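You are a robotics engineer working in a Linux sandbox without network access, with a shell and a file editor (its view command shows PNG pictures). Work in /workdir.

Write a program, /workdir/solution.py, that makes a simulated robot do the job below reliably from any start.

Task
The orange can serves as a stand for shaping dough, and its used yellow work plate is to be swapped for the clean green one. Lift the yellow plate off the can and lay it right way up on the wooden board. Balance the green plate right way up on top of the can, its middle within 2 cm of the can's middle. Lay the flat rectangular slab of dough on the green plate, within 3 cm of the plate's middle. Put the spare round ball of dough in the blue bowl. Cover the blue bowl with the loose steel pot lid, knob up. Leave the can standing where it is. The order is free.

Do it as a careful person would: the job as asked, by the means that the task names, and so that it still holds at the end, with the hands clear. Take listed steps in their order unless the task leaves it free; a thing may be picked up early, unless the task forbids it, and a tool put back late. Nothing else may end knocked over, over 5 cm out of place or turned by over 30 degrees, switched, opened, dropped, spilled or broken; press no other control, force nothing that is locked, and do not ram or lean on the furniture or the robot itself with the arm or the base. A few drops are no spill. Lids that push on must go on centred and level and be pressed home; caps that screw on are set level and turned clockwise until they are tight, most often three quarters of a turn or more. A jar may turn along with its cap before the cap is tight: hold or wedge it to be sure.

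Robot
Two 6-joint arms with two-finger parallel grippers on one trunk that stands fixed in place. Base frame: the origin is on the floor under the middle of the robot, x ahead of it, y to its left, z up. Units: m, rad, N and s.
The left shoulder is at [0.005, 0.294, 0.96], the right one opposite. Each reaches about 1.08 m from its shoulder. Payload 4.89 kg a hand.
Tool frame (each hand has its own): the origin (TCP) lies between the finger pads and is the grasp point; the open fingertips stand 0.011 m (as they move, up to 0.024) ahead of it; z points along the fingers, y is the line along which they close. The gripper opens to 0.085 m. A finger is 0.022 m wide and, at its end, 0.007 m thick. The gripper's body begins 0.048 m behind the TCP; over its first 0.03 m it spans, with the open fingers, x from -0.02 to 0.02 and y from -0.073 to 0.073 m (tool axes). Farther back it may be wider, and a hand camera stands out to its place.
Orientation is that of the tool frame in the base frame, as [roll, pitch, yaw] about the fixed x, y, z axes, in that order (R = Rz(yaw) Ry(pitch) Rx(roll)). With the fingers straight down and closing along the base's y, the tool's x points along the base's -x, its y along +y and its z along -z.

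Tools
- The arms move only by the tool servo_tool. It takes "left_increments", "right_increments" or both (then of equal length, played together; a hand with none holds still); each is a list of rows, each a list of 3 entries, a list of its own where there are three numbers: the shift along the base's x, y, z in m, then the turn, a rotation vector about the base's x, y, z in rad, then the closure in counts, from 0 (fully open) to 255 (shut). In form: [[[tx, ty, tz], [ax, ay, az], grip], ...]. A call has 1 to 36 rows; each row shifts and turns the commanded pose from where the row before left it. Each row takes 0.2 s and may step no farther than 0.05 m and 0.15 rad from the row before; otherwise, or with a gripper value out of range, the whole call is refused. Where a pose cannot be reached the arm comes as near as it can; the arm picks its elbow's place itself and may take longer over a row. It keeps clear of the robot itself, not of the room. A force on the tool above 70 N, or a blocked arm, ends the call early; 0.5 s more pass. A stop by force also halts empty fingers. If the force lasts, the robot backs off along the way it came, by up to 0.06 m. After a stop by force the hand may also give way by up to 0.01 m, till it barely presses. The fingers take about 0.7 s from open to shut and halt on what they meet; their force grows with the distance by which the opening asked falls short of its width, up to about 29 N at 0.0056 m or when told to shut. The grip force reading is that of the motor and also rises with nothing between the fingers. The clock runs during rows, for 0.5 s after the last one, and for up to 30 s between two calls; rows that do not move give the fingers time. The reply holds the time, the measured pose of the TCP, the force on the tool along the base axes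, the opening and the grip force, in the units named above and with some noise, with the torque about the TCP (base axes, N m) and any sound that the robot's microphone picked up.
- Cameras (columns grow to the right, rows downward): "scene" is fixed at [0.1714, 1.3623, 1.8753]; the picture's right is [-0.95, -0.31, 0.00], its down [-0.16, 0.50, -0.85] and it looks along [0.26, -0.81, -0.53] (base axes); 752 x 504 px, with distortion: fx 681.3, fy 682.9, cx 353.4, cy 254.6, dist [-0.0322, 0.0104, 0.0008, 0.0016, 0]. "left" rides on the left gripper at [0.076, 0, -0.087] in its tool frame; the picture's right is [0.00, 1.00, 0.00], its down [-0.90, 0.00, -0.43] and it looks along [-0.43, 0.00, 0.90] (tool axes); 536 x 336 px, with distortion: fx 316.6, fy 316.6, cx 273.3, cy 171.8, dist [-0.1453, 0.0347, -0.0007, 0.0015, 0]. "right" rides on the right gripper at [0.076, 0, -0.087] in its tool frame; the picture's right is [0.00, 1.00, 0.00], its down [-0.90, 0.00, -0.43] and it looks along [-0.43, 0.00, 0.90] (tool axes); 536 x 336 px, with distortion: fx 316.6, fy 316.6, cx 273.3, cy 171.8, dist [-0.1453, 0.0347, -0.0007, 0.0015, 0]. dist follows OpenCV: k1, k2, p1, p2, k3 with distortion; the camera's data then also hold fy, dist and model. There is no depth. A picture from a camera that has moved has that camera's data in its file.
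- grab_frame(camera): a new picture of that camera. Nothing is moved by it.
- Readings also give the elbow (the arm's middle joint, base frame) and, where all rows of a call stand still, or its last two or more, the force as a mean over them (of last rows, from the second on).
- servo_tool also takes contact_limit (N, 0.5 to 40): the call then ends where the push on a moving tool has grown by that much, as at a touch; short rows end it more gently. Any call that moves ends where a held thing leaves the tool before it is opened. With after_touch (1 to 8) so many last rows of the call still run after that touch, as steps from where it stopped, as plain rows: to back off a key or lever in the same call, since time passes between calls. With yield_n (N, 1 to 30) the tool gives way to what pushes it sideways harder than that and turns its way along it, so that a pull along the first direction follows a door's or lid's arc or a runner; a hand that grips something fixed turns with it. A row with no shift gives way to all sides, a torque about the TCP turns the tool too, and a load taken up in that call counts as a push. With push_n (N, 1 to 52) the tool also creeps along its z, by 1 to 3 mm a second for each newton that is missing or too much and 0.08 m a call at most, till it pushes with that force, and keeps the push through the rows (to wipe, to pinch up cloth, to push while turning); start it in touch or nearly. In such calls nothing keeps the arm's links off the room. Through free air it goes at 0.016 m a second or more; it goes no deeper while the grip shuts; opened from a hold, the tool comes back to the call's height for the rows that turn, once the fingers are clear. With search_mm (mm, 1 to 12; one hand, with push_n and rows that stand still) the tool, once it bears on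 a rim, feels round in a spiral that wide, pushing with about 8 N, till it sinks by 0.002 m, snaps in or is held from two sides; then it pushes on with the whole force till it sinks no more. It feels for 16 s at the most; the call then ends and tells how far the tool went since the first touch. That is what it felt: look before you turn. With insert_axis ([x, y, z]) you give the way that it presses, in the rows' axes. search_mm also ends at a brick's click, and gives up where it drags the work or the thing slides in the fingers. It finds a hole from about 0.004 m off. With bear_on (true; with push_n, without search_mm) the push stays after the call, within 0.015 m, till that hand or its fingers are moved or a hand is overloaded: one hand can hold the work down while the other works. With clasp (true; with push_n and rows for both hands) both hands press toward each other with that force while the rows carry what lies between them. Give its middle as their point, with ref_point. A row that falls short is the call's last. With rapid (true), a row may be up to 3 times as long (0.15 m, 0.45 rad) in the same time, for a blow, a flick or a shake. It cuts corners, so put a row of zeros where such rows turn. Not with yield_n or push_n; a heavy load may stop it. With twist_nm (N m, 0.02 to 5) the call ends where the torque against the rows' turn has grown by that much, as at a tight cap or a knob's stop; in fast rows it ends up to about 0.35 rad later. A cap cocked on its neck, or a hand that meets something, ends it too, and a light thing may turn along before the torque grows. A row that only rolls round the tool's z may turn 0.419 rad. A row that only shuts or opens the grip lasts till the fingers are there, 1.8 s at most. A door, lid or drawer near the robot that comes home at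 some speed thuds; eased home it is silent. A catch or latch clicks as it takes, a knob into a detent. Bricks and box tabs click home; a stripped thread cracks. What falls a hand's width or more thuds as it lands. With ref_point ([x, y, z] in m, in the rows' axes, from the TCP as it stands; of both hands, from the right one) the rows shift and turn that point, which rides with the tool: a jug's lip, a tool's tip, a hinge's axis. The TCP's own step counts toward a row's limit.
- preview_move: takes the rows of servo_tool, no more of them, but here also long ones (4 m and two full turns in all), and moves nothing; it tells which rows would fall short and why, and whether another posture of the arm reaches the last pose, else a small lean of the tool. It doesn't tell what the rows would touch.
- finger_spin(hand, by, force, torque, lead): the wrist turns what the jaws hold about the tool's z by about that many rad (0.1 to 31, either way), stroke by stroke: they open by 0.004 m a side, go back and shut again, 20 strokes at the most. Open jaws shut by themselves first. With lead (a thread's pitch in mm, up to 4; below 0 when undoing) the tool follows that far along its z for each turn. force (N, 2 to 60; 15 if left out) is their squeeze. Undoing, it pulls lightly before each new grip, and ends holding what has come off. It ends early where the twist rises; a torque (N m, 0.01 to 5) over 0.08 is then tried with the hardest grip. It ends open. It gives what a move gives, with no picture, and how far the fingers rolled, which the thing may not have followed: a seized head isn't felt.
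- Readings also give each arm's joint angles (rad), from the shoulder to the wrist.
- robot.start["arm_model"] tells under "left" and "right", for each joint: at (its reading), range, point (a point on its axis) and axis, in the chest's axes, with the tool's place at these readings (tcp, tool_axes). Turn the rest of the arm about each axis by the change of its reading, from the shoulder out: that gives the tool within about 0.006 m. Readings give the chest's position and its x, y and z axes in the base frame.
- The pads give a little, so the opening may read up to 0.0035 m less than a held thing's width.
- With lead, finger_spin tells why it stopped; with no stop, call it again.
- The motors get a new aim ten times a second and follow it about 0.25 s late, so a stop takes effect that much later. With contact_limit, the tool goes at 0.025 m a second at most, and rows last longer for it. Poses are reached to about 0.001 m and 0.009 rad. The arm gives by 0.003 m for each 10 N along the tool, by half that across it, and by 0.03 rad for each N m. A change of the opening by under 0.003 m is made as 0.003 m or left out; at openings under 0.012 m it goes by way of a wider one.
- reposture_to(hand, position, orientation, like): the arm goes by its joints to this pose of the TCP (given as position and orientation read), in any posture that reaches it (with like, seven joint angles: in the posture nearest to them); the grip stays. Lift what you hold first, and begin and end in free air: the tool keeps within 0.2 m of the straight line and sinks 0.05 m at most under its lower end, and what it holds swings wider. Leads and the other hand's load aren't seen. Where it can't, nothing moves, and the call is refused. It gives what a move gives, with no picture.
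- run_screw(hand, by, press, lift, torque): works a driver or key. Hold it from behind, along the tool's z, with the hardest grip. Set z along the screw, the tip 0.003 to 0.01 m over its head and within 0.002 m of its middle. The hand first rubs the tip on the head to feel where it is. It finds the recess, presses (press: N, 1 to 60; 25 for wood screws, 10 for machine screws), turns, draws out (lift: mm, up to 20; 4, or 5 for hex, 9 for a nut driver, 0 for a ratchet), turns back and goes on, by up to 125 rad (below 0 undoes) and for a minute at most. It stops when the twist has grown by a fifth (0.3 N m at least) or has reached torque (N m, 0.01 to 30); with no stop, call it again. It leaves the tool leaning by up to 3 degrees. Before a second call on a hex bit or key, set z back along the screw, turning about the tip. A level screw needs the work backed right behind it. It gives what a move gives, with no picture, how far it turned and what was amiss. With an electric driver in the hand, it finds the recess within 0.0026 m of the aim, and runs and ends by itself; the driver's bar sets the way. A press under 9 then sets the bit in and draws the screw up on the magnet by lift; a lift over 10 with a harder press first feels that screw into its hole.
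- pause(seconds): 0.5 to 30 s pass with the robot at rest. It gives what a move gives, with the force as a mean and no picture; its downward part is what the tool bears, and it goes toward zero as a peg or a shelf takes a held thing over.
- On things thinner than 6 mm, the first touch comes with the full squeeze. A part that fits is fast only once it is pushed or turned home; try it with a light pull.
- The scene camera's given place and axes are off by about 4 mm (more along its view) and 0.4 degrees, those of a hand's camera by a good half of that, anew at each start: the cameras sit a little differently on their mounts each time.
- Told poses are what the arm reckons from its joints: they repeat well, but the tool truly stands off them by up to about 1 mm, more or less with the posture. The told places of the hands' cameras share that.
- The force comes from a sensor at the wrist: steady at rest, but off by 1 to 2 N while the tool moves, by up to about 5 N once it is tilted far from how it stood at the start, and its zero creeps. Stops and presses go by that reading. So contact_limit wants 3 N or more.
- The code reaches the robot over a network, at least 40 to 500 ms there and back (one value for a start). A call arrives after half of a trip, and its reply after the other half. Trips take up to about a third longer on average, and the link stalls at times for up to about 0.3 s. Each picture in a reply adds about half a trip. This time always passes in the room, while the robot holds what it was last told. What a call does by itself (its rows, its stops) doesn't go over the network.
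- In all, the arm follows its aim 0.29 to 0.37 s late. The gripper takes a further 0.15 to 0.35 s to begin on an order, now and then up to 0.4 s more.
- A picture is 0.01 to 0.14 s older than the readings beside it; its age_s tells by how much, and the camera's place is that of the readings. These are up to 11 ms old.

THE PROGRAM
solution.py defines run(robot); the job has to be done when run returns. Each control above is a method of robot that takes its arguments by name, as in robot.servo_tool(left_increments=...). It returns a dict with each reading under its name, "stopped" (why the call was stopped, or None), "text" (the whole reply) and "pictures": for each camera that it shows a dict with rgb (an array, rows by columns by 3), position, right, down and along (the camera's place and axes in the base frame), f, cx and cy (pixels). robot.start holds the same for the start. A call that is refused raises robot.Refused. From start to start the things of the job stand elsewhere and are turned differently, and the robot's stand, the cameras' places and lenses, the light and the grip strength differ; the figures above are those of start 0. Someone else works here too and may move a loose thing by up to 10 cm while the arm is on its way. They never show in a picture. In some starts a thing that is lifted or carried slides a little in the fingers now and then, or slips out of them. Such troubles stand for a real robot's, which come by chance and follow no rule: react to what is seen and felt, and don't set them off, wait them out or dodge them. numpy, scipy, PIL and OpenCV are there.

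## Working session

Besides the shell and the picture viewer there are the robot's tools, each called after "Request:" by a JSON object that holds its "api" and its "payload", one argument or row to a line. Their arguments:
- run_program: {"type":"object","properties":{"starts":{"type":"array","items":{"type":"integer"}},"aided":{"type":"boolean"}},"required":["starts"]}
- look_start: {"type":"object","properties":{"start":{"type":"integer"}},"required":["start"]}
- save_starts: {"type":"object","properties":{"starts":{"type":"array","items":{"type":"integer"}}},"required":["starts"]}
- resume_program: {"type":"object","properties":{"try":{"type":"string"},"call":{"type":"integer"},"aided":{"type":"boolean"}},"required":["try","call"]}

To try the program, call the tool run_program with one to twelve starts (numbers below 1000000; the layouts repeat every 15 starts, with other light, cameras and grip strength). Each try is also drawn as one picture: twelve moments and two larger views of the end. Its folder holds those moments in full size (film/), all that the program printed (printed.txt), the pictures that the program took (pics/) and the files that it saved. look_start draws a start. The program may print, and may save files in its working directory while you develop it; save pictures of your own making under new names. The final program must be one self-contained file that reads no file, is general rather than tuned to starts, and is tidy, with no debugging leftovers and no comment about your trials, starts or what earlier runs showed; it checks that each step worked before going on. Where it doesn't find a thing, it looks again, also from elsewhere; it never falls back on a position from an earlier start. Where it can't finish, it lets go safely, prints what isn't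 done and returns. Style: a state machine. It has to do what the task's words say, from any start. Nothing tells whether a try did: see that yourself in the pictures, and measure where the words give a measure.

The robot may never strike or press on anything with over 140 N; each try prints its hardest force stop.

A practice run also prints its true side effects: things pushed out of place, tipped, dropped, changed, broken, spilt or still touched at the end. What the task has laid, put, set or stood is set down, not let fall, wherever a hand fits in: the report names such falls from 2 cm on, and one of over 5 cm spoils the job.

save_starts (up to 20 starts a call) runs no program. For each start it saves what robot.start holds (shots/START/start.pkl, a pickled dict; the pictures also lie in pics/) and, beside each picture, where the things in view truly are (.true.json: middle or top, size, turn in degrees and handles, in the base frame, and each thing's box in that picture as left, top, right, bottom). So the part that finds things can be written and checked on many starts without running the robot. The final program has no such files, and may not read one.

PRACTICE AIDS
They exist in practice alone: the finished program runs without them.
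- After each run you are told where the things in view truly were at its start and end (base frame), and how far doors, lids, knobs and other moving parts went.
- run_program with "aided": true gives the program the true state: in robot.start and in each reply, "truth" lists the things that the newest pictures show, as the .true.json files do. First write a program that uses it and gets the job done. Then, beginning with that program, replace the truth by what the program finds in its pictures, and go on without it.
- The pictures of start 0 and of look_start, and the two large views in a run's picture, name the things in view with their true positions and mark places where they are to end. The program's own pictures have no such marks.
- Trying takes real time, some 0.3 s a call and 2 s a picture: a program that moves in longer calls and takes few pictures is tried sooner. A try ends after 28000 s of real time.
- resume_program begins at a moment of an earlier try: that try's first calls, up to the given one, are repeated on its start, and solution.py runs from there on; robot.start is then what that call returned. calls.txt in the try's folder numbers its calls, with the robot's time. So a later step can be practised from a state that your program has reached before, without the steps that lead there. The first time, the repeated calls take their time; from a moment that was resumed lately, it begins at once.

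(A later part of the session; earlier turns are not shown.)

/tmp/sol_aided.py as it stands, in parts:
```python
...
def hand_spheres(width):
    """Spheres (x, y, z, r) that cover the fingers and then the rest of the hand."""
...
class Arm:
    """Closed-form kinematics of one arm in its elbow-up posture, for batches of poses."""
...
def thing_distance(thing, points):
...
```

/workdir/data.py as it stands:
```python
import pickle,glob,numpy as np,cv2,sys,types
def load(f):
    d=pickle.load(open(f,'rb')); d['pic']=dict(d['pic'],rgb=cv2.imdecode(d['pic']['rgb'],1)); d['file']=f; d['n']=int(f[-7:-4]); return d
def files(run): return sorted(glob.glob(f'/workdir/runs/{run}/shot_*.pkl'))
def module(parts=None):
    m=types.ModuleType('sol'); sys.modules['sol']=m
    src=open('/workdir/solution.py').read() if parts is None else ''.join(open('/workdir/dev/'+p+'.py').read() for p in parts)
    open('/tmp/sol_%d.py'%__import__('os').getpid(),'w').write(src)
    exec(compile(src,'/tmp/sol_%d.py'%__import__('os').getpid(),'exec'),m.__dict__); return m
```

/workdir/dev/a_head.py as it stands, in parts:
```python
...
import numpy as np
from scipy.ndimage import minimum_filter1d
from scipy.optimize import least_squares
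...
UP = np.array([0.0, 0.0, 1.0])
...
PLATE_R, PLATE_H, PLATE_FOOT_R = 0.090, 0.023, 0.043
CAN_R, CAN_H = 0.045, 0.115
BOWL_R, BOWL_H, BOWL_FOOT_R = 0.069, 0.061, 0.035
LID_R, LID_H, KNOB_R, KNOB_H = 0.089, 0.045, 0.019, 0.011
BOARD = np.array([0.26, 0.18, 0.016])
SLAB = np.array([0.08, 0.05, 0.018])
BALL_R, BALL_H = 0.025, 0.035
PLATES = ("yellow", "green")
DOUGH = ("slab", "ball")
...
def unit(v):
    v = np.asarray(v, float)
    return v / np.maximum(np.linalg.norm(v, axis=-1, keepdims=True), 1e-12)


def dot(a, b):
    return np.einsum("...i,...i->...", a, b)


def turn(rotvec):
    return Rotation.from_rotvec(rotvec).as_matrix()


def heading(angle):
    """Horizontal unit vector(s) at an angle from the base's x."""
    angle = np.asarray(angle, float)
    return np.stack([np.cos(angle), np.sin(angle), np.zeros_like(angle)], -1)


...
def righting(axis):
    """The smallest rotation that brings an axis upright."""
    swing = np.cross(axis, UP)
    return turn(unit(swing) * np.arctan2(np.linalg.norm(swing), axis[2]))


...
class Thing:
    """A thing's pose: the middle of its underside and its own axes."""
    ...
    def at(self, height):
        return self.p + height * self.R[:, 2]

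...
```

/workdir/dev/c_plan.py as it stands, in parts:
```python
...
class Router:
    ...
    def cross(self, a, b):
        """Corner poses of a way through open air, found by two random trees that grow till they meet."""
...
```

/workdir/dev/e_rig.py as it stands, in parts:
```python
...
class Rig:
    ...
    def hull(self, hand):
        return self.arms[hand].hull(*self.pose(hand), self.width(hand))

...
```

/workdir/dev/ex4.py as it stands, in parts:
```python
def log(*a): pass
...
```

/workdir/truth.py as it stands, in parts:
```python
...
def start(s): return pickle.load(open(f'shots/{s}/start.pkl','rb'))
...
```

View /workdir/view/m2.png

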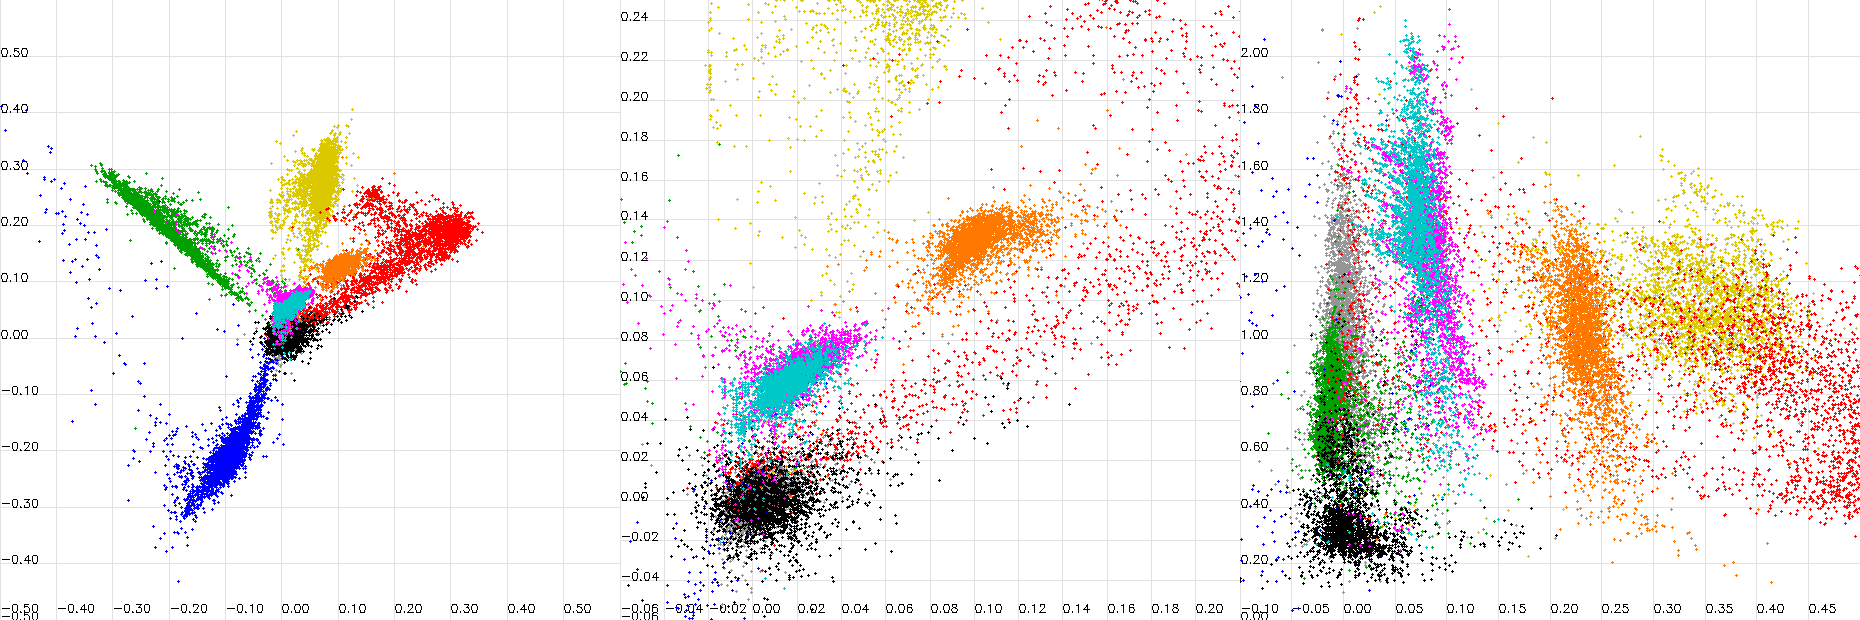

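```bash
cd /workdir && cat > dev/d_eyes.py <<'EOF'


# ---------------------------------------------------------------- seeing

COLOURS = {  # ranges of hue (degrees) and saturation once the picture's greys are neutral
    "yellow": (62, 105, 0.12, 1), "green": (115, 160, 0.06, 1), "can": (15, 42, 0.17, 1),
    "bowl": (-150, -95, 0.04, 1), "board": (40, 64, 0.10, 0.23), "dough": (48, 115, 0.028, 0.11),
}


class Picture:
    """One picture as a map for each colour, with its camera and the robot's parts in front of it."""

    def __init__(self, shot, robot_spheres):
        self.shot = shot
        self.eye = np.array(shot["position"])
        self.axes = np.array([shot["right"], shot["down"], shot["along"]])
        self.robot = robot_spheres[np.linalg.norm(robot_spheres[:, :3] - self.eye, axis=1) > robot_spheres[:, 3] + 0.01]
        rgb = cv2.GaussianBlur(np.asarray(shot["rgb"], np.float32), (0, 0), 0.7) + 2
        sample = np.log(rgb[::4, ::4].reshape(-1, 3))
        sample, grey = sample[(sample.min(1) > np.log(55)) & (sample.max(1) < np.log(245))], np.full(3, np.log(140))
        for tolerance in (0.3, 0.12):
            neutral = sample[np.ptp(sample - grey, axis=1) < tolerance]
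            if len(neutral) > 100:
                grey = np.median(neutral - neutral.mean(1, keepdims=True), axis=0) + np.median(neutral)
        red, green, blue = cv2.split(rgb / np.exp(grey).astype(np.float32))
        total = red + green + blue
        hue = np.degrees(np.arctan2(green - blue, red - green))
        saturation = np.hypot(green - blue, red - green) / (total + 0.1)
        masks = {colour: (hue > h0) & (hue < h1) & (saturation > s0) & (saturation < s1)
                 for colour, (h0, h1, s0, s1) in COLOURS.items()}
        masks["dough"] &= total > 0.9
        masks["lid"] = (total < 1.6) & (saturation < 0.1)
        masks["grey"] = (total > 1.2) & (saturation < 0.04)
        self.maps = {colour: mask.astype(np.float32) for colour, mask in masks.items()}
        for colour in PLATES:
            self.maps[colour] = cv2.morphologyEx(self.maps[colour], cv2.MORPH_CLOSE, np.ones((5, 5)))
        self.maps.update(slab=self.maps["dough"], ball=self.maps["dough"], light=total / 3)

    def pixels(self, points):
        local = (points - self.eye) @ self.axes.T
        x, y = (np.clip(local[..., k] / np.maximum(local[..., 2], 1e-6), -2, 2) for k in (0, 1))
        k1, k2, p1, p2, _ = self.shot["dist"]
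        r2 = x * x + y * y
        radial = 1 + np.minimum(r2, 1.8) * (k1 + k2 * np.minimum(r2, 1.8))
        column = self.shot["f"] * (x * radial + 2 * p1 * x * y + p2 * (r2 + 2 * x * x)) + self.shot["cx"]
        row = self.shot["fy"] * (y * radial + 2 * p2 * x * y + p1 * (r2 + 2 * y * y)) + self.shot["cy"]
        return column, row

    def read(self, colour, points):
        """A colour's map at points in the room; NaN outside the picture."""
        column, row = self.pixels(points)
        return map_coordinates(self.maps[colour], [row, column], order=1, cval=np.nan)

    def shows(self, points, things):
        """Which points are in the picture and hidden neither by the robot nor by one of the things."""
        far = np.linalg.norm(self.eye - points, axis=1)
        sight = (self.eye - points) / far[:, None]
        offset = self.robot[:, None, :3] - points
        along = np.clip(dot(offset, sight), 0, far)
        shown = (dot(offset, offset) - 2 * along * dot(offset, sight) + along ** 2 > self.robot[:, 3:] ** 2).all(0)
        shown &= np.isfinite(self.read("light", points))
        steps = np.concatenate([[0.003], np.arange(0.006, 0.36, 0.006)])[:, None]
        rays = points + np.minimum(steps, far)[..., None] * sight
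        for thing in things:
            near = shown & (np.linalg.norm(np.cross(thing.p - points, sight), axis=1) < 0.17)
            shown[near] = (thing_distance(thing, rays[:, near]) > np.minimum(0.3 * steps - 0.003, 0.004)).all(0)
        return shown


def rings(*profile, lobes=lambda angle: 1.0):
    angle = np.arange(48) * np.pi / 24
    return np.vstack([radius * np.reshape(lobes(angle), (-1, 1)) * heading(angle) + height * UP for radius, height in profile])


def rounded_box(size, radius):
    ball = unit([v for v in product((-1, 0, 1), repeat=3) if any(v)])
    corners = np.array(list(product((-1, 1), repeat=3))) * (size / 2 - radius) + size[2] / 2 * UP
    return (corners[:, None] + radius * ball).reshape(-1, 3)


SHAPES = {  # points whose hull has the outline of each thing's coloured part; of the lid, that is its knob
    "can": rings((CAN_R, 0.003), (CAN_R, CAN_H - 0.003)),
    "bowl": rings((BOWL_FOOT_R, 0), (0.051, 0.012), (0.061, 0.03), (BOWL_R, BOWL_H - 0.003), (BOWL_R - 0.001, BOWL_H)),
    "board": rounded_box(BOARD, 0.002),
    **dict.fromkeys(PLATES, rings((PLATE_FOOT_R, 0), (PLATE_R, PLATE_H - 0.0025), (PLATE_R - 0.001, PLATE_H))),
    "lid": rings((KNOB_R, LID_H - KNOB_H), (KNOB_R, LID_H)),
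    "slab": rounded_box(SLAB, 0.004),
    "ball": rings(*((BALL_R * np.cos(a), BALL_H / 2 * (1 + np.sin(a))) for a in np.radians(np.arange(-75, 76, 25)))),
}
OUTLINE_POINTS = 60
SEATS = {  # support: (how far from its middle it bears a thing, the height at which it does)
    "board": (0.13, dict.fromkeys((*PLATES, *DOUGH, "lid"), BOARD[2])),
    "can": (CAN_R, dict.fromkeys((*PLATES, *DOUGH), CAN_H)),
    "bowl": (0.04, {**dict.fromkeys(PLATES, 0.053), **dict.fromkeys(DOUGH, 0.006), "lid": BOWL_H}),
    **dict.fromkeys(PLATES, (0.06, dict.fromkeys(DOUGH, 0.009))),
}

# How far a fit may expect to shift (m) and turn (rad) a thing along the base's axes.
LYING = np.array([0.03, 0.03, 0.0002, 0.001, 0.001, 0.5])
HELD = np.array([0.006, 0.006, 0.006, 0.12, 0.12, 0.12])
ADRIFT = np.array([0.03, 0.03, 0.02, 0.3, 0.3, 0.5])


def outline(thing, eye):
    """Evenly spaced points on a thing's outline as seen from a place, and their outward normals."""
    rays = thing.p + SHAPES[thing.name] @ thing.R.T - eye
    ahead = unit(rays.mean(0))
    flat = rays @ righting(ahead).T
    flat = flat[:, :2] / np.maximum(flat[:, 2:], 0.005)
    ring = cv2.convexHull(flat.astype(np.float32), returnPoints=False).ravel()
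    ring = np.append(ring, ring[0])
    gone = np.concatenate([[0], np.cumsum(np.linalg.norm(np.diff(flat[ring], axis=0), axis=1))])
    index = np.interp((np.arange(OUTLINE_POINTS) + 0.5) / OUTLINE_POINTS * gone[-1], gone, np.arange(len(ring)))
    a, b = rays[ring[index.astype(int)]], rays[ring[index.astype(int) + 1]]
    normals = unit(np.cross(a, b))
    points = eye + a + (index % 1)[:, None] * (b - a)
    return points, -np.sign(normals @ ahead)[:, None] * normals


def find_edges(picture, name, points, normals, span):
    """How far out along each normal the thing's colour ends; NaN where it does not."""
    step = np.maximum(span / 8, 0.7 * np.linalg.norm(points - picture.eye, axis=1) / picture.shot["f"])
    ticks = np.arange(-11.5, 12)
    profile = picture.read(name, points + (ticks[:, None] * step)[..., None] * normals)
    windows = np.lib.stride_tricks.sliding_window_view(profile, 4, axis=0).sum(-1)
    inside, outside = windows[:-4], windows[4:]
    contrast = np.nan_to_num(inside - outside) / 4
    best = np.argmax(contrast - 0.02 * np.abs(np.arange(-8, 9))[:, None], axis=0), np.arange(len(points))
    return np.where(contrast[best] > 0.55, (best[0] - 12 + inside[best] + outside[best]) * step, np.nan)


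@dataclass
class Sighting:
    """The planes that touch a thing's outline in one picture, and the pose that fits them."""
    thing: Thing
    touching: np.ndarray    # where they touch, in the thing's frame
    normals: np.ndarray
    offsets: np.ndarray
    spread: float           # the error to expect from this picture (m)
    eye: np.ndarray
    in_view: float = 0.0    # the share of the outline that nothing hides
    matched: float = 0.0    # the share of the outline that was found

    @property
    def confirms(self):
        return self.matched > max(0.55 * self.in_view, 0.2)

    @property
    def refutes(self):
        return self.in_view > 0.4 and self.matched < 0.35 * self.in_view


def fit(guess, sightings, freedom, pivot, slack=0.0):
    """The pose near a guess that best touches the planes of the sightings."""
    touching, normals, offsets = (np.concatenate([getattr(s, field) for s in sightings])
                                  for field in ("touching", "normals", "offsets"))
    spread = np.concatenate([np.full(len(s.offsets), s.spread) for s in sightings])
    change, thing = np.zeros(6), guess
    for _ in range(5):
        points = thing.p + touching @ thing.R.T
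        miss = dot(normals, points) - offsets
        slopes = np.hstack([normals, np.cross(points - pivot - change[:3], normals)])
        weighted = slopes.T / (6 * spread ** 2 * (1 + (miss / (0.7 * spread + slack)) ** 2))
        change -= np.linalg.solve(weighted @ slopes + np.diag(freedom ** -2), weighted @ miss + change / freedom ** 2)
        swing = turn(change[3:])
        thing = Thing(guess.name, pivot + change[:3] + swing @ (guess.p - pivot), swing @ guess.R)
    return thing


def sight(picture, guess, others, freedom=LYING, pivot=None):
    """Draws a thing's outline onto its edges in one picture, starting from a guess."""
    thing, pivot = guess, guess.p if pivot is None else pivot
    spread = 0.001 + 0.005 * np.linalg.norm(guess.p - picture.eye)
    for span in (0.02, 0.014, 0.009, 0.006, 0.004, 0.003):
        points, normals = outline(thing, picture.eye)
        touching = (points - thing.p) @ thing.R
        shown = picture.shows(points, others) & (touching[:, 2] < CAN_H - 0.005)
        out = find_edges(picture, thing.name, points, normals, span)
        found = shown & np.isfinite(out)
        seen = Sighting(thing, touching[found], normals[found], (dot(normals, points) + out)[found], spread, picture.eye,
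                        shown.mean(), np.mean(found & (np.abs(out) < 0.001 + 0.6 * spread)))
        if found.sum() < 6:
            break
        thing = fit(guess, [seen], freedom, pivot, slack=span - 0.003)
    return seen


class Eyes:
    """Keeps track of the room and of the things in it."""

    def __init__(self, rig, room):
        self.rig, self.room = rig, room
        self.things = {}        # last known poses
        self.doubted = set()    # things that have since been missed there
        self.sightings = {}

    def knows(self, name):
        return name in self.things and name not in self.doubted

    def others(self, name):
        return [thing for thing in self.things.values() if thing.name != name]

    def places(self, name):
        """Points on the counter and on the other things at which a thing could lie."""
        x, y = (m.ravel() for m in np.meshgrid(np.arange(0.02, 0.5, 0.012), np.arange(0.04, 0.86, 0.012)))
        counter = np.column_stack([self.room.front + x, self.room.wall + y, np.full(len(x), self.room.top)])
        found = [counter]
        for support in self.others(name):
            reach, heights = SEATS.get(support.name, (0, {}))
            if name in heights:
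                above = counter[np.linalg.norm((counter - support.p)[:, :2], axis=1) < reach]
                found.append(above * [1, 1, 0] + support.at(heights[name])[2] * UP)
        return np.vstack(found)

    def guesses(self, name, pictures, count=5):
        """Poses at which the pictures show much of a thing's colour, and little of it around."""
        shape = SHAPES[name]
        middle = (shape[:, 2].min() + shape[:, 2].max()) / 2 * UP
        rim = shape[np.argmax((shape + 0.1 * shape[:, 2:] * [1, 1, 0])[:, :2] @ heading(np.arange(12) * np.pi / 6 + 0.1)[:, :2].T, axis=0)]
        rim = outline(Thing(name, 0 * UP, np.eye(3)), 10 * UP)[0][::5]
        body = np.vstack([middle + 0.75 * (rim - middle), middle + 0.35 * (rim[::2] - middle)])
        halo = rim + 0.014 * unit(rim * [1, 1, 0])
        places = self.places(name)
        cover = sum(np.nan_to_num(picture.read(name, places[:, None] + body[::2])).sum(1) for picture in pictures)
        places = places[cover > 1]
        turns = turn(np.radians(np.arange(0, 180, 20 if name in ("board", "slab") else 180))[:, None] * UP)
        score = np.zeros((len(places), len(turns)))
        for picture, (points, weight) in product(pictures, ((body, 1.0), (halo, -0.7))):
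            colour = picture.read(name, places[:, None, None] + points @ turns.transpose(0, 2, 1))
            score += weight * np.nan_to_num(colour).mean(-1)
        found = []
        while len(found) < count and score.max(initial=0) > 0.15:
            i, k = np.unravel_index(np.argmax(score), score.shape)
            score[np.linalg.norm(places - places[i], axis=1) < 0.03] = 0
            guess = Thing(name, places[i], turns[k])
            if all(thing_distance(other, guess.p + middle) > 0 for other in self.others(name) if self.knows(other.name)):
                found.append(guess)
        return found

    def search(self, name, pictures):
        """Sightings of a thing wherever the pictures show it best."""
        best, best_score = [], 0.22
        for guess in self.guesses(name, pictures):
            seen = [sight(picture, guess, self.others(name)) for picture in pictures]
            lead = max(seen, key=lambda s: s.matched)
            seen = [sight(picture, lead.thing, self.others(name)) for picture in pictures]
            score = sum(s.matched - 0.8 * (s.in_view - s.matched) for s in seen)
            if score > best_score:
                best, best_score = [s for s in seen if s.confirms], score
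        return best

    def accept(self, seen):
        """Adds sightings of a thing to those that still hold, and fits its pose to all of them."""
        lead = max(seen, key=lambda s: s.matched / s.spread)
        name = lead.thing.name
        before = self.things.get(name)
        if before is None or np.linalg.norm(lead.thing.p - before.p) > 0.003 + 2 * lead.spread:
            self.sightings[name], before = [], lead.thing
        kept = [old for old in self.sightings[name] if all(np.linalg.norm(old.eye - s.eye) > 0.04 for s in seen)]
        self.sightings[name] = sorted(kept + seen, key=lambda s: s.spread ** 2 / s.matched)[:5]
        self.things[name] = fit(before, self.sightings[name], LYING, before.p)
        self.doubted.discard(name)

    def update(self, pictures, held=None):
        for name in SHAPES:
            if name == held:
                continue
            seen = [sight(picture, self.things[name], self.others(name)) for picture in pictures if name in self.things]
            good = [s for s in seen if s.confirms]
            if not good and any(s.refutes for s in seen):
                self.doubted.add(name)
            if not good and not self.knows(name):
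                good = self.search(name, pictures)
            if good:
                self.accept(good)
EOF
sed -i 's/^from scipy.ndimage import minimum_filter1d/from scipy.ndimage import map_coordinates, minimum_filter1d/; s/^BALL_R, BALL_H = 0.025, 0.035/BALL_R, BALL_H = 0.028, 0.035/' dev/a_head.py
cat > vis.py <<'EOF'
from data import *
import time
S=module(['a_head','b_kin','c_plan','d_eyes','e_rig'])
H={'yellow':0.023,'green':0.023,'can':0.115,'bowl':0.061,'lid':0.045,'board':0.016,'slab':0.018,'ball':0.035}
st=pickle.load(open('shots/0/start.pkl','rb')); arms={h:S.Arm(h,st['arm_model'][h],np.array(st['chest position'])) for h in S.HANDS}
def pose(r,h): return np.array(r[h+'_position']),S.Rotation.from_euler('xyz',r[h+'_orientation']).as_matrix()
def picture(d):
    r=d['reading']; sp=[]
    for h in S.HANDS:
        p,R=pose(r,h); pads=S.hand_spheres(r[h+'_grip_width'])[0]
        sp+=[arms[h].hull(p,R,r[h+'_grip_width']),np.column_stack([p+pads[:,:3]@R.T,pads[:,3]+0.002])]
    return S.Picture(d['pic'],np.vstack(sp))
def truths(d):
    T={n:S.Thing(n,np.array(t['centre'])-H[n]/2*S.UP,S.turn(np.radians(t['yaw'])*S.UP)) for n,t in d['truth'].items()}
    return T
def draw(pic,things,scale=1):
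    im=np.ascontiguousarray(pic.shot['rgb'][...,::-1]); im=cv2.resize(im,None,fx=scale,fy=scale)
    for t in things:
        P,n=S.outline(t,pic.eye); sh=pic.shows(P,[o for o in things if o.name!=t.name]); out=S.find_edges(pic,t.name,P,n,0.003)
        for u,v,s,o in zip(*pic.pixels(P),sh,out):
            cv2.circle(im,(int((u+.5)*scale),int((v+.5)*scale)),1,((0,255,0) if np.isfinite(o) else (0,0,255)) if s else (255,128,0),-1)
    return im
EOF
cat > tmp2.py <<'EOF'
from vis import *
rows={}
fs=sorted(glob.glob('runs/007_*/shot_*.pkl'))[int(sys.argv[1])::2]
for f in fs:
    d=load(f)
    if d['cam']=='scene': continue
    pic=picture(d); T=truths(d); held=d['held'] and d['held'][1]
    for n,t in T.items():
        if n==held or (d['truth'][n]['at']!=d['n'] and d['n']>3) or (d['truth'][n]['tilt']>3 and n!='ball'): continue
        g=S.Thing(n,t.p+[0.004,-0.004,0],t.R)
        s=S.sight(pic,g,[o for o in T.values() if o.name!=n])
        e=s.thing.p-t.p
        rows.setdefault(n,[]).append((s.in_view,s.matched,s.confirms,s.refutes,np.linalg.norm(e),np.linalg.norm(t.p-pic.eye),f))
pickle.dump(rows,open('/tmp/rows%s.pkl'%sys.argv[1],'wb'))
EOF
cat > tmp3.py <<'EOF'
import pickle,numpy as np
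a,b=[pickle.load(open('/tmp/rows%d.pkl'%k,'rb')) for k in (0,1)]
for n in a:
    L=a[n]+b[n]; x=np.array([r[:6] for r in L],float); v=x[:,0]>0.4; c=x[:,2]>0
    print(n,len(L),'inview',v.sum(),'conf',(c&v).sum(),'ref',int(x[:,3].sum()),'ratio',np.percentile((x[v,1]/x[v,0]),[5,25,50]).round(2),'err near',np.percentile(x[c&(x[:,5]<0.33),4]*1000,[50,90,100]).round(1),'far',np.percentile(x[c&(x[:,5]>0.33),4]*1000,[50,90,100]).round(1))
    print('    ',[r[6][14:-4].replace('shot_','') for r in L if r[3]][:10], 'big',[(r[6][14:-4].replace('shot_',''),round(r[4]*1000)) for r in L if r[2] and r[4]>0.009][:8])
EOF
export OMP_NUM_THREADS=1; time (python3 tmp2.py 0 & python3 tmp2.py 1; wait); python3 tmp3.py
```

```text
yellow 554 inview 217 conf 187 ref 19 ratio [0.14 0.78 0.9 ] err near [2.5 4.  7. ] far [ 5.8 15.6 21.5]
     ['11/008', '13/008', '14/009', '5/009', '5/013', '6/008', '7/009', '8/008', '9/009', '11/009'] big [('10/029', 17), ('11/004', 9), ('11/014', 16), ('11/028', 16), ('11/030', 16), ('11/044', 16), ('11/046', 16), ('11/052', 16)]
board 590 inview 186 conf 180 ref 0 ratio [0.57 0.69 0.79] err near [ 5.   6.4 11.2] far [ 3.6  7.6 10.9]
     [] big [('10/047', 10), ('11/002', 10), ('14/013', 11), ('4/004', 11), ('10/004', 10), ('4/013', 9)]
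green 554 inview 279 conf 258 ref 14 ratio [0.39 0.83 0.95] err near [ 2.5  7.2 18.7] far [ 5.2 10.4 20.2]
     ['11/032', '11/038', '12/017', '12/021', '2/034', '5/017', '6/016', '6/030', '6/046', '11/033'] big [('10/047', 9), ('11/004', 9), ('11/020', 10), ('11/044', 10), ('11/046', 10), ('11/052', 12), ('11/054', 11), ('11/056', 10)]
can 590 inview 259 conf 225 ref 5 ratio [0.44 0.59 0.67] err near [2.4 5.  6.7] far [ 3.2  5.7 10.6]
     ['12/005', '12/028', '12/038', '2/015', '7/002'] big [('7/013', 9), ('2/013', 10), ('6/013', 10), ('8/013', 11)]
slab 526 inview 236 conf 220 ref 0 ratio [0.53 0.8  0.94] err near [ 2.5  4.7 11.5] far [ 4.4  8.5 16.9]
     [] big [('4/016', 13), ('4/018', 11), ('7/009', 9), ('7/011', 17), ('7/013', 13), ('7/017', 11), ('11/005', 10), ('11/021', 9)]
ball 553 inview 202 conf 178 ref 2 ratio [0.43 0.65 0.72] err near [ 2.4  4.8 17.9] far [ 7.  15.  26.2]
     ['9/047', '13/037'] big [('11/002', 18), ('11/008', 10), ('11/012', 12), ('11/014', 12), ('11/028', 13), ('11/030', 16), ('13/020', 12), ('13/028', 10)]
bowl 587 inview 189 conf 144 ref 13 ratio [0.3  0.59 0.85] err near [ 3.   6.5 12.8] far [ 4.5 10.5 19.5]
     ['10/037', '12/017', '6/018', '6/026', '8/016', '9/025', '9/041', '10/018', '12/016', '12/018'] big [('10/047', 10), ('11/034', 9), ('12/047', 19), ('14/019', 11), ('14/043', 9), ('14/055', 20), ('2/064', 16), ('7/017', 10)]
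lid 554 inview 214 conf 167 ref 26 ratio [0.21 0.6  0.79] err near [2.7 4.4 5.5] far [ 7.1 13.1 36.2]
     ['10/045', '11/032', '11/034', '14/053', '14/055', '4/046', '9/029', '9/055', '10/026', '11/033'] big [('10/009', 36), ('10/047', 14), ('11/004', 11), ('11/010', 14), ('11/020', 12), ('12/015', 10), ('13/004', 12), ('13/008', 11)]
real	0m23.548s
user	0m45.685s
sys	0m0.529s
```

```bash
cd /workdir; ls; wc -l dev/*.py; cat build.sh; cat dev/a_head.py
```

```text
build.sh
data.py
dev
fake.py
fk.sh
geo.py
mont.py
ovl.py
pics
runs
shots
solution.py
start0
tmp1.py
tmp2.py
tmp3.py
tmp4.py
tmp5.py
tmp6.py
tmp7.py
tmp8.py
truth.py
view
vis.py
   98 dev/a_head.py
  254 dev/b_kin.py
   45 dev/base.py
  324 dev/c_plan.py
  276 dev/d_eyes.py
   33 dev/d_truth.py
   73 dev/e_rig.py
   26 dev/ex1.py
   51 dev/ex2.py
   16 dev/ex3.py
   30 dev/ex4.py
  330 dev/f_task.py
 1556 total
#!/bin/sh
cd /workdir && cat dev/a_head.py dev/b_kin.py dev/c_plan.py dev/d_truth.py dev/e_rig.py dev/f_task.py > solution.py
"""Swap the plate on the can, lay the slab on it, put the ball in the bowl and cover it.

A state machine looks, picks the next unfinished step, plans it against a model of the
room, carries it out with guarded moves and checks the outcome in new pictures.
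"""
from dataclasses import dataclass, replace
from functools import reduce
from heapq import heappop, heappush
from itertools import product

import cv2
import numpy as np
from scipy.ndimage import map_coordinates, minimum_filter1d
from scipy.optimize import least_squares
from scipy.spatial.transform import Rotation, Slerp

UP = np.array([0.0, 0.0, 1.0])
HANDS = ("left", "right")

# Sizes of the things (m).
PLATE_R, PLATE_H, PLATE_FOOT_R = 0.090, 0.023, 0.043
CAN_R, CAN_H = 0.045, 0.115
BOWL_R, BOWL_H, BOWL_FOOT_R = 0.069, 0.061, 0.035
LID_R, LID_H, KNOB_R, KNOB_H = 0.089, 0.045, 0.019, 0.011
BOARD = np.array([0.26, 0.18, 0.016])
SLAB = np.array([0.08, 0.05, 0.018])
BALL_R, BALL_H = 0.028, 0.035
PLATES = ("yellow", "green")
DOUGH = ("slab", "ball")

# The gripper and its camera, in the tool frame.
FULL_OPEN = 0.0853
CAMERA_AT = np.array([0.076, 0.0, -0.087])
CAMERA_AXES = np.array([[0.0, 1.0, 0.0], [-0.9035, 0.0, -0.4286], [-0.4286, 0.0, 0.9035]])


def unit(v):
    v = np.asarray(v, float)
    return v / np.maximum(np.linalg.norm(v, axis=-1, keepdims=True), 1e-12)


def dot(a, b):
    return np.einsum("...i,...i->...", a, b)


def turn(rotvec):
    return Rotation.from_rotvec(rotvec).as_matrix()


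def heading(angle):
    """Horizontal unit vector(s) at an angle from the base's x."""
    angle = np.asarray(angle, float)
    return np.stack([np.cos(angle), np.sin(angle), np.zeros_like(angle)], -1)


def tool_frame(closing, pointing):
    """Tool orientation(s) with the fingers along `pointing`, closing along `closing`."""
    z = unit(pointing)
    y = unit(closing - dot(closing, z)[..., None] * z)
    return np.stack([np.cross(y, z), y, z], -1)


def righting(axis):
    """The smallest rotation that brings an axis upright."""
    swing = np.cross(axis, UP)
    return turn(unit(swing) * np.arctan2(np.linalg.norm(swing), axis[2]))


def flat_distance(a, b):
    return float(np.hypot(a[0] - b[0], a[1] - b[1]))


@dataclass
class Thing:
    """A thing's pose: the middle of its underside and its own axes."""
    name: str
    p: np.ndarray
    R: np.ndarray

    def at(self, height):
        return self.p + height * self.R[:, 2]

    @property
    def tilt(self):
        return float(np.arccos(np.clip(self.R[2, 2], -1, 1)))

    @property
    def yaw(self):
        return float(np.arctan2(self.R[1, 0], self.R[0, 0]))


@dataclass
class Room:
    """The counter's height, the x of its front edge and the y of the side wall."""
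    top: float
    front: float
    wall: float
```

```bash
cd /workdir; cat dev/d_eyes.py
```

```text
# ---------------------------------------------------------------- seeing

COLOURS = {  # ranges of hue (degrees) and saturation once the picture's greys are neutral
    "yellow": (62, 105, 0.12, 1), "green": (115, 160, 0.06, 1), "can": (15, 42, 0.17, 1),
    "bowl": (-150, -95, 0.04, 1), "board": (40, 64, 0.10, 0.23), "dough": (48, 115, 0.028, 0.11),
}


class Picture:
    """One picture as a map for each colour, with its camera and the robot's parts in front of it."""

    def __init__(self, shot, robot_spheres):
        self.shot = shot
        self.eye = np.array(shot["position"])
        self.axes = np.array([shot["right"], shot["down"], shot["along"]])
        self.robot = robot_spheres[np.linalg.norm(robot_spheres[:, :3] - self.eye, axis=1) > robot_spheres[:, 3] + 0.01]
        rgb = cv2.GaussianBlur(np.asarray(shot["rgb"], np.float32), (0, 0), 0.7) + 2
        sample = np.log(rgb[::4, ::4].reshape(-1, 3))
        sample, grey = sample[(sample.min(1) > np.log(55)) & (sample.max(1) < np.log(245))], np.full(3, np.log(140))
        for tolerance in (0.3, 0.12):
            neutral = sample[np.ptp(sample - grey, axis=1) < tolerance]
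            if len(neutral) > 100:
                grey = np.median(neutral - neutral.mean(1, keepdims=True), axis=0) + np.median(neutral)
        red, green, blue = cv2.split(rgb / np.exp(grey).astype(np.float32))
        total = red + green + blue
        hue = np.degrees(np.arctan2(green - blue, red - green))
        saturation = np.hypot(green - blue, red - green) / (total + 0.1)
        masks = {colour: (hue > h0) & (hue < h1) & (saturation > s0) & (saturation < s1)
                 for colour, (h0, h1, s0, s1) in COLOURS.items()}
        masks["dough"] &= total > 0.9
        masks["lid"] = (total < 1.6) & (saturation < 0.1)
        masks["grey"] = (total > 1.2) & (saturation < 0.04)
        self.maps = {colour: mask.astype(np.float32) for colour, mask in masks.items()}
        for colour in PLATES:
            self.maps[colour] = cv2.morphologyEx(self.maps[colour], cv2.MORPH_CLOSE, np.ones((5, 5)))
        self.maps.update(slab=self.maps["dough"], ball=self.maps["dough"], light=total / 3)

    def pixels(self, points):
        local = (points - self.eye) @ self.axes.T
        x, y = (np.clip(local[..., k] / np.maximum(local[..., 2], 1e-6), -2, 2) for k in (0, 1))
        k1, k2, p1, p2, _ = self.shot["dist"]
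        r2 = x * x + y * y
        radial = 1 + np.minimum(r2, 1.8) * (k1 + k2 * np.minimum(r2, 1.8))
        column = self.shot["f"] * (x * radial + 2 * p1 * x * y + p2 * (r2 + 2 * x * x)) + self.shot["cx"]
        row = self.shot["fy"] * (y * radial + 2 * p2 * x * y + p1 * (r2 + 2 * y * y)) + self.shot["cy"]
        return column, row

    def read(self, colour, points):
        """A colour's map at points in the room; NaN outside the picture."""
        column, row = self.pixels(points)
        return map_coordinates(self.maps[colour], [row, column], order=1, cval=np.nan)

    def shows(self, points, things):
        """Which points are in the picture and hidden neither by the robot nor by one of the things."""
        far = np.linalg.norm(self.eye - points, axis=1)
        sight = (self.eye - points) / far[:, None]
        offset = self.robot[:, None, :3] - points
        along = np.clip(dot(offset, sight), 0, far)
        shown = (dot(offset, offset) - 2 * along * dot(offset, sight) + along ** 2 > self.robot[:, 3:] ** 2).all(0)
        shown &= np.isfinite(self.read("light", points))
        steps = np.concatenate([[0.003], np.arange(0.006, 0.36, 0.006)])[:, None]
        rays = points + np.minimum(steps, far)[..., None] * sight
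        for thing in things:
            near = shown & (np.linalg.norm(np.cross(thing.p - points, sight), axis=1) < 0.17)
            shown[near] = (thing_distance(thing, rays[:, near]) > np.minimum(0.3 * steps - 0.003, 0.004)).all(0)
        return shown


def rings(*profile, lobes=lambda angle: 1.0):
    angle = np.arange(48) * np.pi / 24
    return np.vstack([radius * np.reshape(lobes(angle), (-1, 1)) * heading(angle) + height * UP for radius, height in profile])


def rounded_box(size, radius):
    ball = unit([v for v in product((-1, 0, 1), repeat=3) if any(v)])
    corners = np.array(list(product((-1, 1), repeat=3))) * (size / 2 - radius) + size[2] / 2 * UP
    return (corners[:, None] + radius * ball).reshape(-1, 3)


SHAPES = {  # points whose hull has the outline of each thing's coloured part; of the lid, that is its knob
    "can": rings((CAN_R, 0.003), (CAN_R, CAN_H - 0.003)),
    "bowl": rings((BOWL_FOOT_R, 0), (0.051, 0.012), (0.061, 0.03), (BOWL_R, BOWL_H - 0.003), (BOWL_R - 0.001, BOWL_H)),
    "board": rounded_box(BOARD, 0.002),
    **dict.fromkeys(PLATES, rings((PLATE_FOOT_R, 0), (PLATE_R, PLATE_H - 0.0025), (PLATE_R - 0.001, PLATE_H))),
    "lid": rings((KNOB_R, LID_H - KNOB_H), (KNOB_R, LID_H)),
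    "slab": rounded_box(SLAB, 0.004),
    "ball": rings(*((BALL_R * np.cos(a), BALL_H / 2 * (1 + np.sin(a))) for a in np.radians(np.arange(-75, 76, 25)))),
}
OUTLINE_POINTS = 60
SEATS = {  # support: (how far from its middle it bears a thing, the height at which it does)
    "board": (0.13, dict.fromkeys((*PLATES, *DOUGH, "lid"), BOARD[2])),
    "can": (CAN_R, dict.fromkeys((*PLATES, *DOUGH), CAN_H)),
    "bowl": (0.04, {**dict.fromkeys(PLATES, 0.053), **dict.fromkeys(DOUGH, 0.006), "lid": BOWL_H}),
    **dict.fromkeys(PLATES, (0.06, dict.fromkeys(DOUGH, 0.009))),
}

# How far a fit may expect to shift (m) and turn (rad) a thing along the base's axes.
LYING = np.array([0.03, 0.03, 0.0002, 0.001, 0.001, 0.5])
HELD = np.array([0.006, 0.006, 0.006, 0.12, 0.12, 0.12])
ADRIFT = np.array([0.03, 0.03, 0.02, 0.3, 0.3, 0.5])


def outline(thing, eye):
    """Evenly spaced points on a thing's outline as seen from a place, and their outward normals."""
    rays = thing.p + SHAPES[thing.name] @ thing.R.T - eye
    ahead = unit(rays.mean(0))
    flat = rays @ righting(ahead).T
    flat = flat[:, :2] / np.maximum(flat[:, 2:], 0.005)
    ring = cv2.convexHull(flat.astype(np.float32), returnPoints=False).ravel()
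    ring = np.append(ring, ring[0])
    gone = np.concatenate([[0], np.cumsum(np.linalg.norm(np.diff(flat[ring], axis=0), axis=1))])
    index = np.interp((np.arange(OUTLINE_POINTS) + 0.5) / OUTLINE_POINTS * gone[-1], gone, np.arange(len(ring)))
    a, b = rays[ring[index.astype(int)]], rays[ring[index.astype(int) + 1]]
    normals = unit(np.cross(a, b))
    points = eye + a + (index % 1)[:, None] * (b - a)
    return points, -np.sign(normals @ ahead)[:, None] * normals


def find_edges(picture, name, points, normals, span):
    """How far out along each normal the thing's colour ends; NaN where it does not."""
    step = np.maximum(span / 8, 0.7 * np.linalg.norm(points - picture.eye, axis=1) / picture.shot["f"])
    ticks = np.arange(-11.5, 12)
    profile = picture.read(name, points + (ticks[:, None] * step)[..., None] * normals)
    windows = np.lib.stride_tricks.sliding_window_view(profile, 4, axis=0).sum(-1)
    inside, outside = windows[:-4], windows[4:]
    contrast = np.nan_to_num(inside - outside) / 4
    best = np.argmax(contrast - 0.02 * np.abs(np.arange(-8, 9))[:, None], axis=0), np.arange(len(points))
    return np.where(contrast[best] > 0.55, (best[0] - 12 + inside[best] + outside[best]) * step, np.nan)


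@dataclass
class Sighting:
    """The planes that touch a thing's outline in one picture, and the pose that fits them."""
    thing: Thing
    touching: np.ndarray    # where they touch, in the thing's frame
    normals: np.ndarray
    offsets: np.ndarray
    spread: float           # the error to expect from this picture (m)
    eye: np.ndarray
    in_view: float = 0.0    # the share of the outline that nothing hides
    matched: float = 0.0    # the share of the outline that was found

    @property
    def confirms(self):
        return self.matched > max(0.55 * self.in_view, 0.2)

    @property
    def refutes(self):
        return self.in_view > 0.4 and self.matched < 0.35 * self.in_view


def fit(guess, sightings, freedom, pivot, slack=0.0):
    """The pose near a guess that best touches the planes of the sightings."""
    touching, normals, offsets = (np.concatenate([getattr(s, field) for s in sightings])
                                  for field in ("touching", "normals", "offsets"))
    spread = np.concatenate([np.full(len(s.offsets), s.spread) for s in sightings])
    change, thing = np.zeros(6), guess
    for _ in range(5):
        points = thing.p + touching @ thing.R.T
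        miss = dot(normals, points) - offsets
        slopes = np.hstack([normals, np.cross(points - pivot - change[:3], normals)])
        weighted = slopes.T / (6 * spread ** 2 * (1 + (miss / (0.7 * spread + slack)) ** 2))
        change -= np.linalg.solve(weighted @ slopes + np.diag(freedom ** -2), weighted @ miss + change / freedom ** 2)
        swing = turn(change[3:])
        thing = Thing(guess.name, pivot + change[:3] + swing @ (guess.p - pivot), swing @ guess.R)
    return thing


def sight(picture, guess, others, freedom=LYING, pivot=None):
    """Draws a thing's outline onto its edges in one picture, starting from a guess."""
    thing, pivot = guess, guess.p if pivot is None else pivot
    spread = 0.001 + 0.005 * np.linalg.norm(guess.p - picture.eye)
    for span in (0.02, 0.014, 0.009, 0.006, 0.004, 0.003):
        points, normals = outline(thing, picture.eye)
        touching = (points - thing.p) @ thing.R
        shown = picture.shows(points, others) & (touching[:, 2] < CAN_H - 0.005)
        out = find_edges(picture, thing.name, points, normals, span)
        found = shown & np.isfinite(out)
        seen = Sighting(thing, touching[found], normals[found], (dot(normals, points) + out)[found], spread, picture.eye,
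                        shown.mean(), np.mean(found & (np.abs(out) < 0.001 + 0.6 * spread)))
        if found.sum() < 6:
            break
        thing = fit(guess, [seen], freedom, pivot, slack=span - 0.003)
    return seen


class Eyes:
    """Keeps track of the room and of the things in it."""

    def __init__(self, rig, room):
        self.rig, self.room = rig, room
        self.things = {}        # last known poses
        self.doubted = set()    # things that have since been missed there
        self.sightings = {}

    def knows(self, name):
        return name in self.things and name not in self.doubted

    def others(self, name):
        return [thing for thing in self.things.values() if thing.name != name]

    def places(self, name):
        """Points on the counter and on the other things at which a thing could lie."""
        x, y = (m.ravel() for m in np.meshgrid(np.arange(0.02, 0.5, 0.012), np.arange(0.04, 0.86, 0.012)))
        counter = np.column_stack([self.room.front + x, self.room.wall + y, np.full(len(x), self.room.top)])
        found = [counter]
        for support in self.others(name):
            reach, heights = SEATS.get(support.name, (0, {}))
            if name in heights:
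                above = counter[np.linalg.norm((counter - support.p)[:, :2], axis=1) < reach]
                found.append(above * [1, 1, 0] + support.at(heights[name])[2] * UP)
        return np.vstack(found)

    def guesses(self, name, pictures, count=5):
        """Poses at which the pictures show much of a thing's colour, and little of it around."""
        shape = SHAPES[name]
        middle = (shape[:, 2].min() + shape[:, 2].max()) / 2 * UP
        rim = shape[np.argmax((shape + 0.1 * shape[:, 2:] * [1, 1, 0])[:, :2] @ heading(np.arange(12) * np.pi / 6 + 0.1)[:, :2].T, axis=0)]
        rim = outline(Thing(name, 0 * UP, np.eye(3)), 10 * UP)[0][::5]
        body = np.vstack([middle + 0.75 * (rim - middle), middle + 0.35 * (rim[::2] - middle)])
        halo = rim + 0.014 * unit(rim * [1, 1, 0])
        places = self.places(name)
        cover = sum(np.nan_to_num(picture.read(name, places[:, None] + body[::2])).sum(1) for picture in pictures)
        places = places[cover > 1]
        turns = turn(np.radians(np.arange(0, 180, 20 if name in ("board", "slab") else 180))[:, None] * UP)
        score = np.zeros((len(places), len(turns)))
        for picture, (points, weight) in product(pictures, ((body, 1.0), (halo, -0.7))):
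            colour = picture.read(name, places[:, None, None] + points @ turns.transpose(0, 2, 1))
            score += weight * np.nan_to_num(colour).mean(-1)
        found = []
        while len(found) < count and score.max(initial=0) > 0.15:
            i, k = np.unravel_index(np.argmax(score), score.shape)
            score[np.linalg.norm(places - places[i], axis=1) < 0.03] = 0
            guess = Thing(name, places[i], turns[k])
            if all(thing_distance(other, guess.p + middle) > 0 for other in self.others(name) if self.knows(other.name)):
                found.append(guess)
        return found

    def search(self, name, pictures):
        """Sightings of a thing wherever the pictures show it best."""
        best, best_score = [], 0.22
        for guess in self.guesses(name, pictures):
            seen = [sight(picture, guess, self.others(name)) for picture in pictures]
            lead = max(seen, key=lambda s: s.matched)
            seen = [sight(picture, lead.thing, self.others(name)) for picture in pictures]
            score = sum(s.matched - 0.8 * (s.in_view - s.matched) for s in seen)
            if score > best_score:
                best, best_score = [s for s in seen if s.confirms], score
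        return best

    def accept(self, seen):
        """Adds sightings of a thing to those that still hold, and fits its pose to all of them."""
        lead = max(seen, key=lambda s: s.matched / s.spread)
        name = lead.thing.name
        before = self.things.get(name)
        if before is None or np.linalg.norm(lead.thing.p - before.p) > 0.003 + 2 * lead.spread:
            self.sightings[name], before = [], lead.thing
        kept = [old for old in self.sightings[name] if all(np.linalg.norm(old.eye - s.eye) > 0.04 for s in seen)]
        self.sightings[name] = sorted(kept + seen, key=lambda s: s.spread ** 2 / s.matched)[:5]
        self.things[name] = fit(before, self.sightings[name], LYING, before.p)
        self.doubted.discard(name)

    def update(self, pictures, held=None):
        for name in SHAPES:
            if name == held:
                continue
            seen = [sight(picture, self.things[name], self.others(name)) for picture in pictures if name in self.things]
            good = [s for s in seen if s.confirms]
            if not good and any(s.refutes for s in seen):
                self.doubted.add(name)
            if not good and not self.knows(name):
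                good = self.search(name, pictures)
            if good:
                self.accept(good)
```

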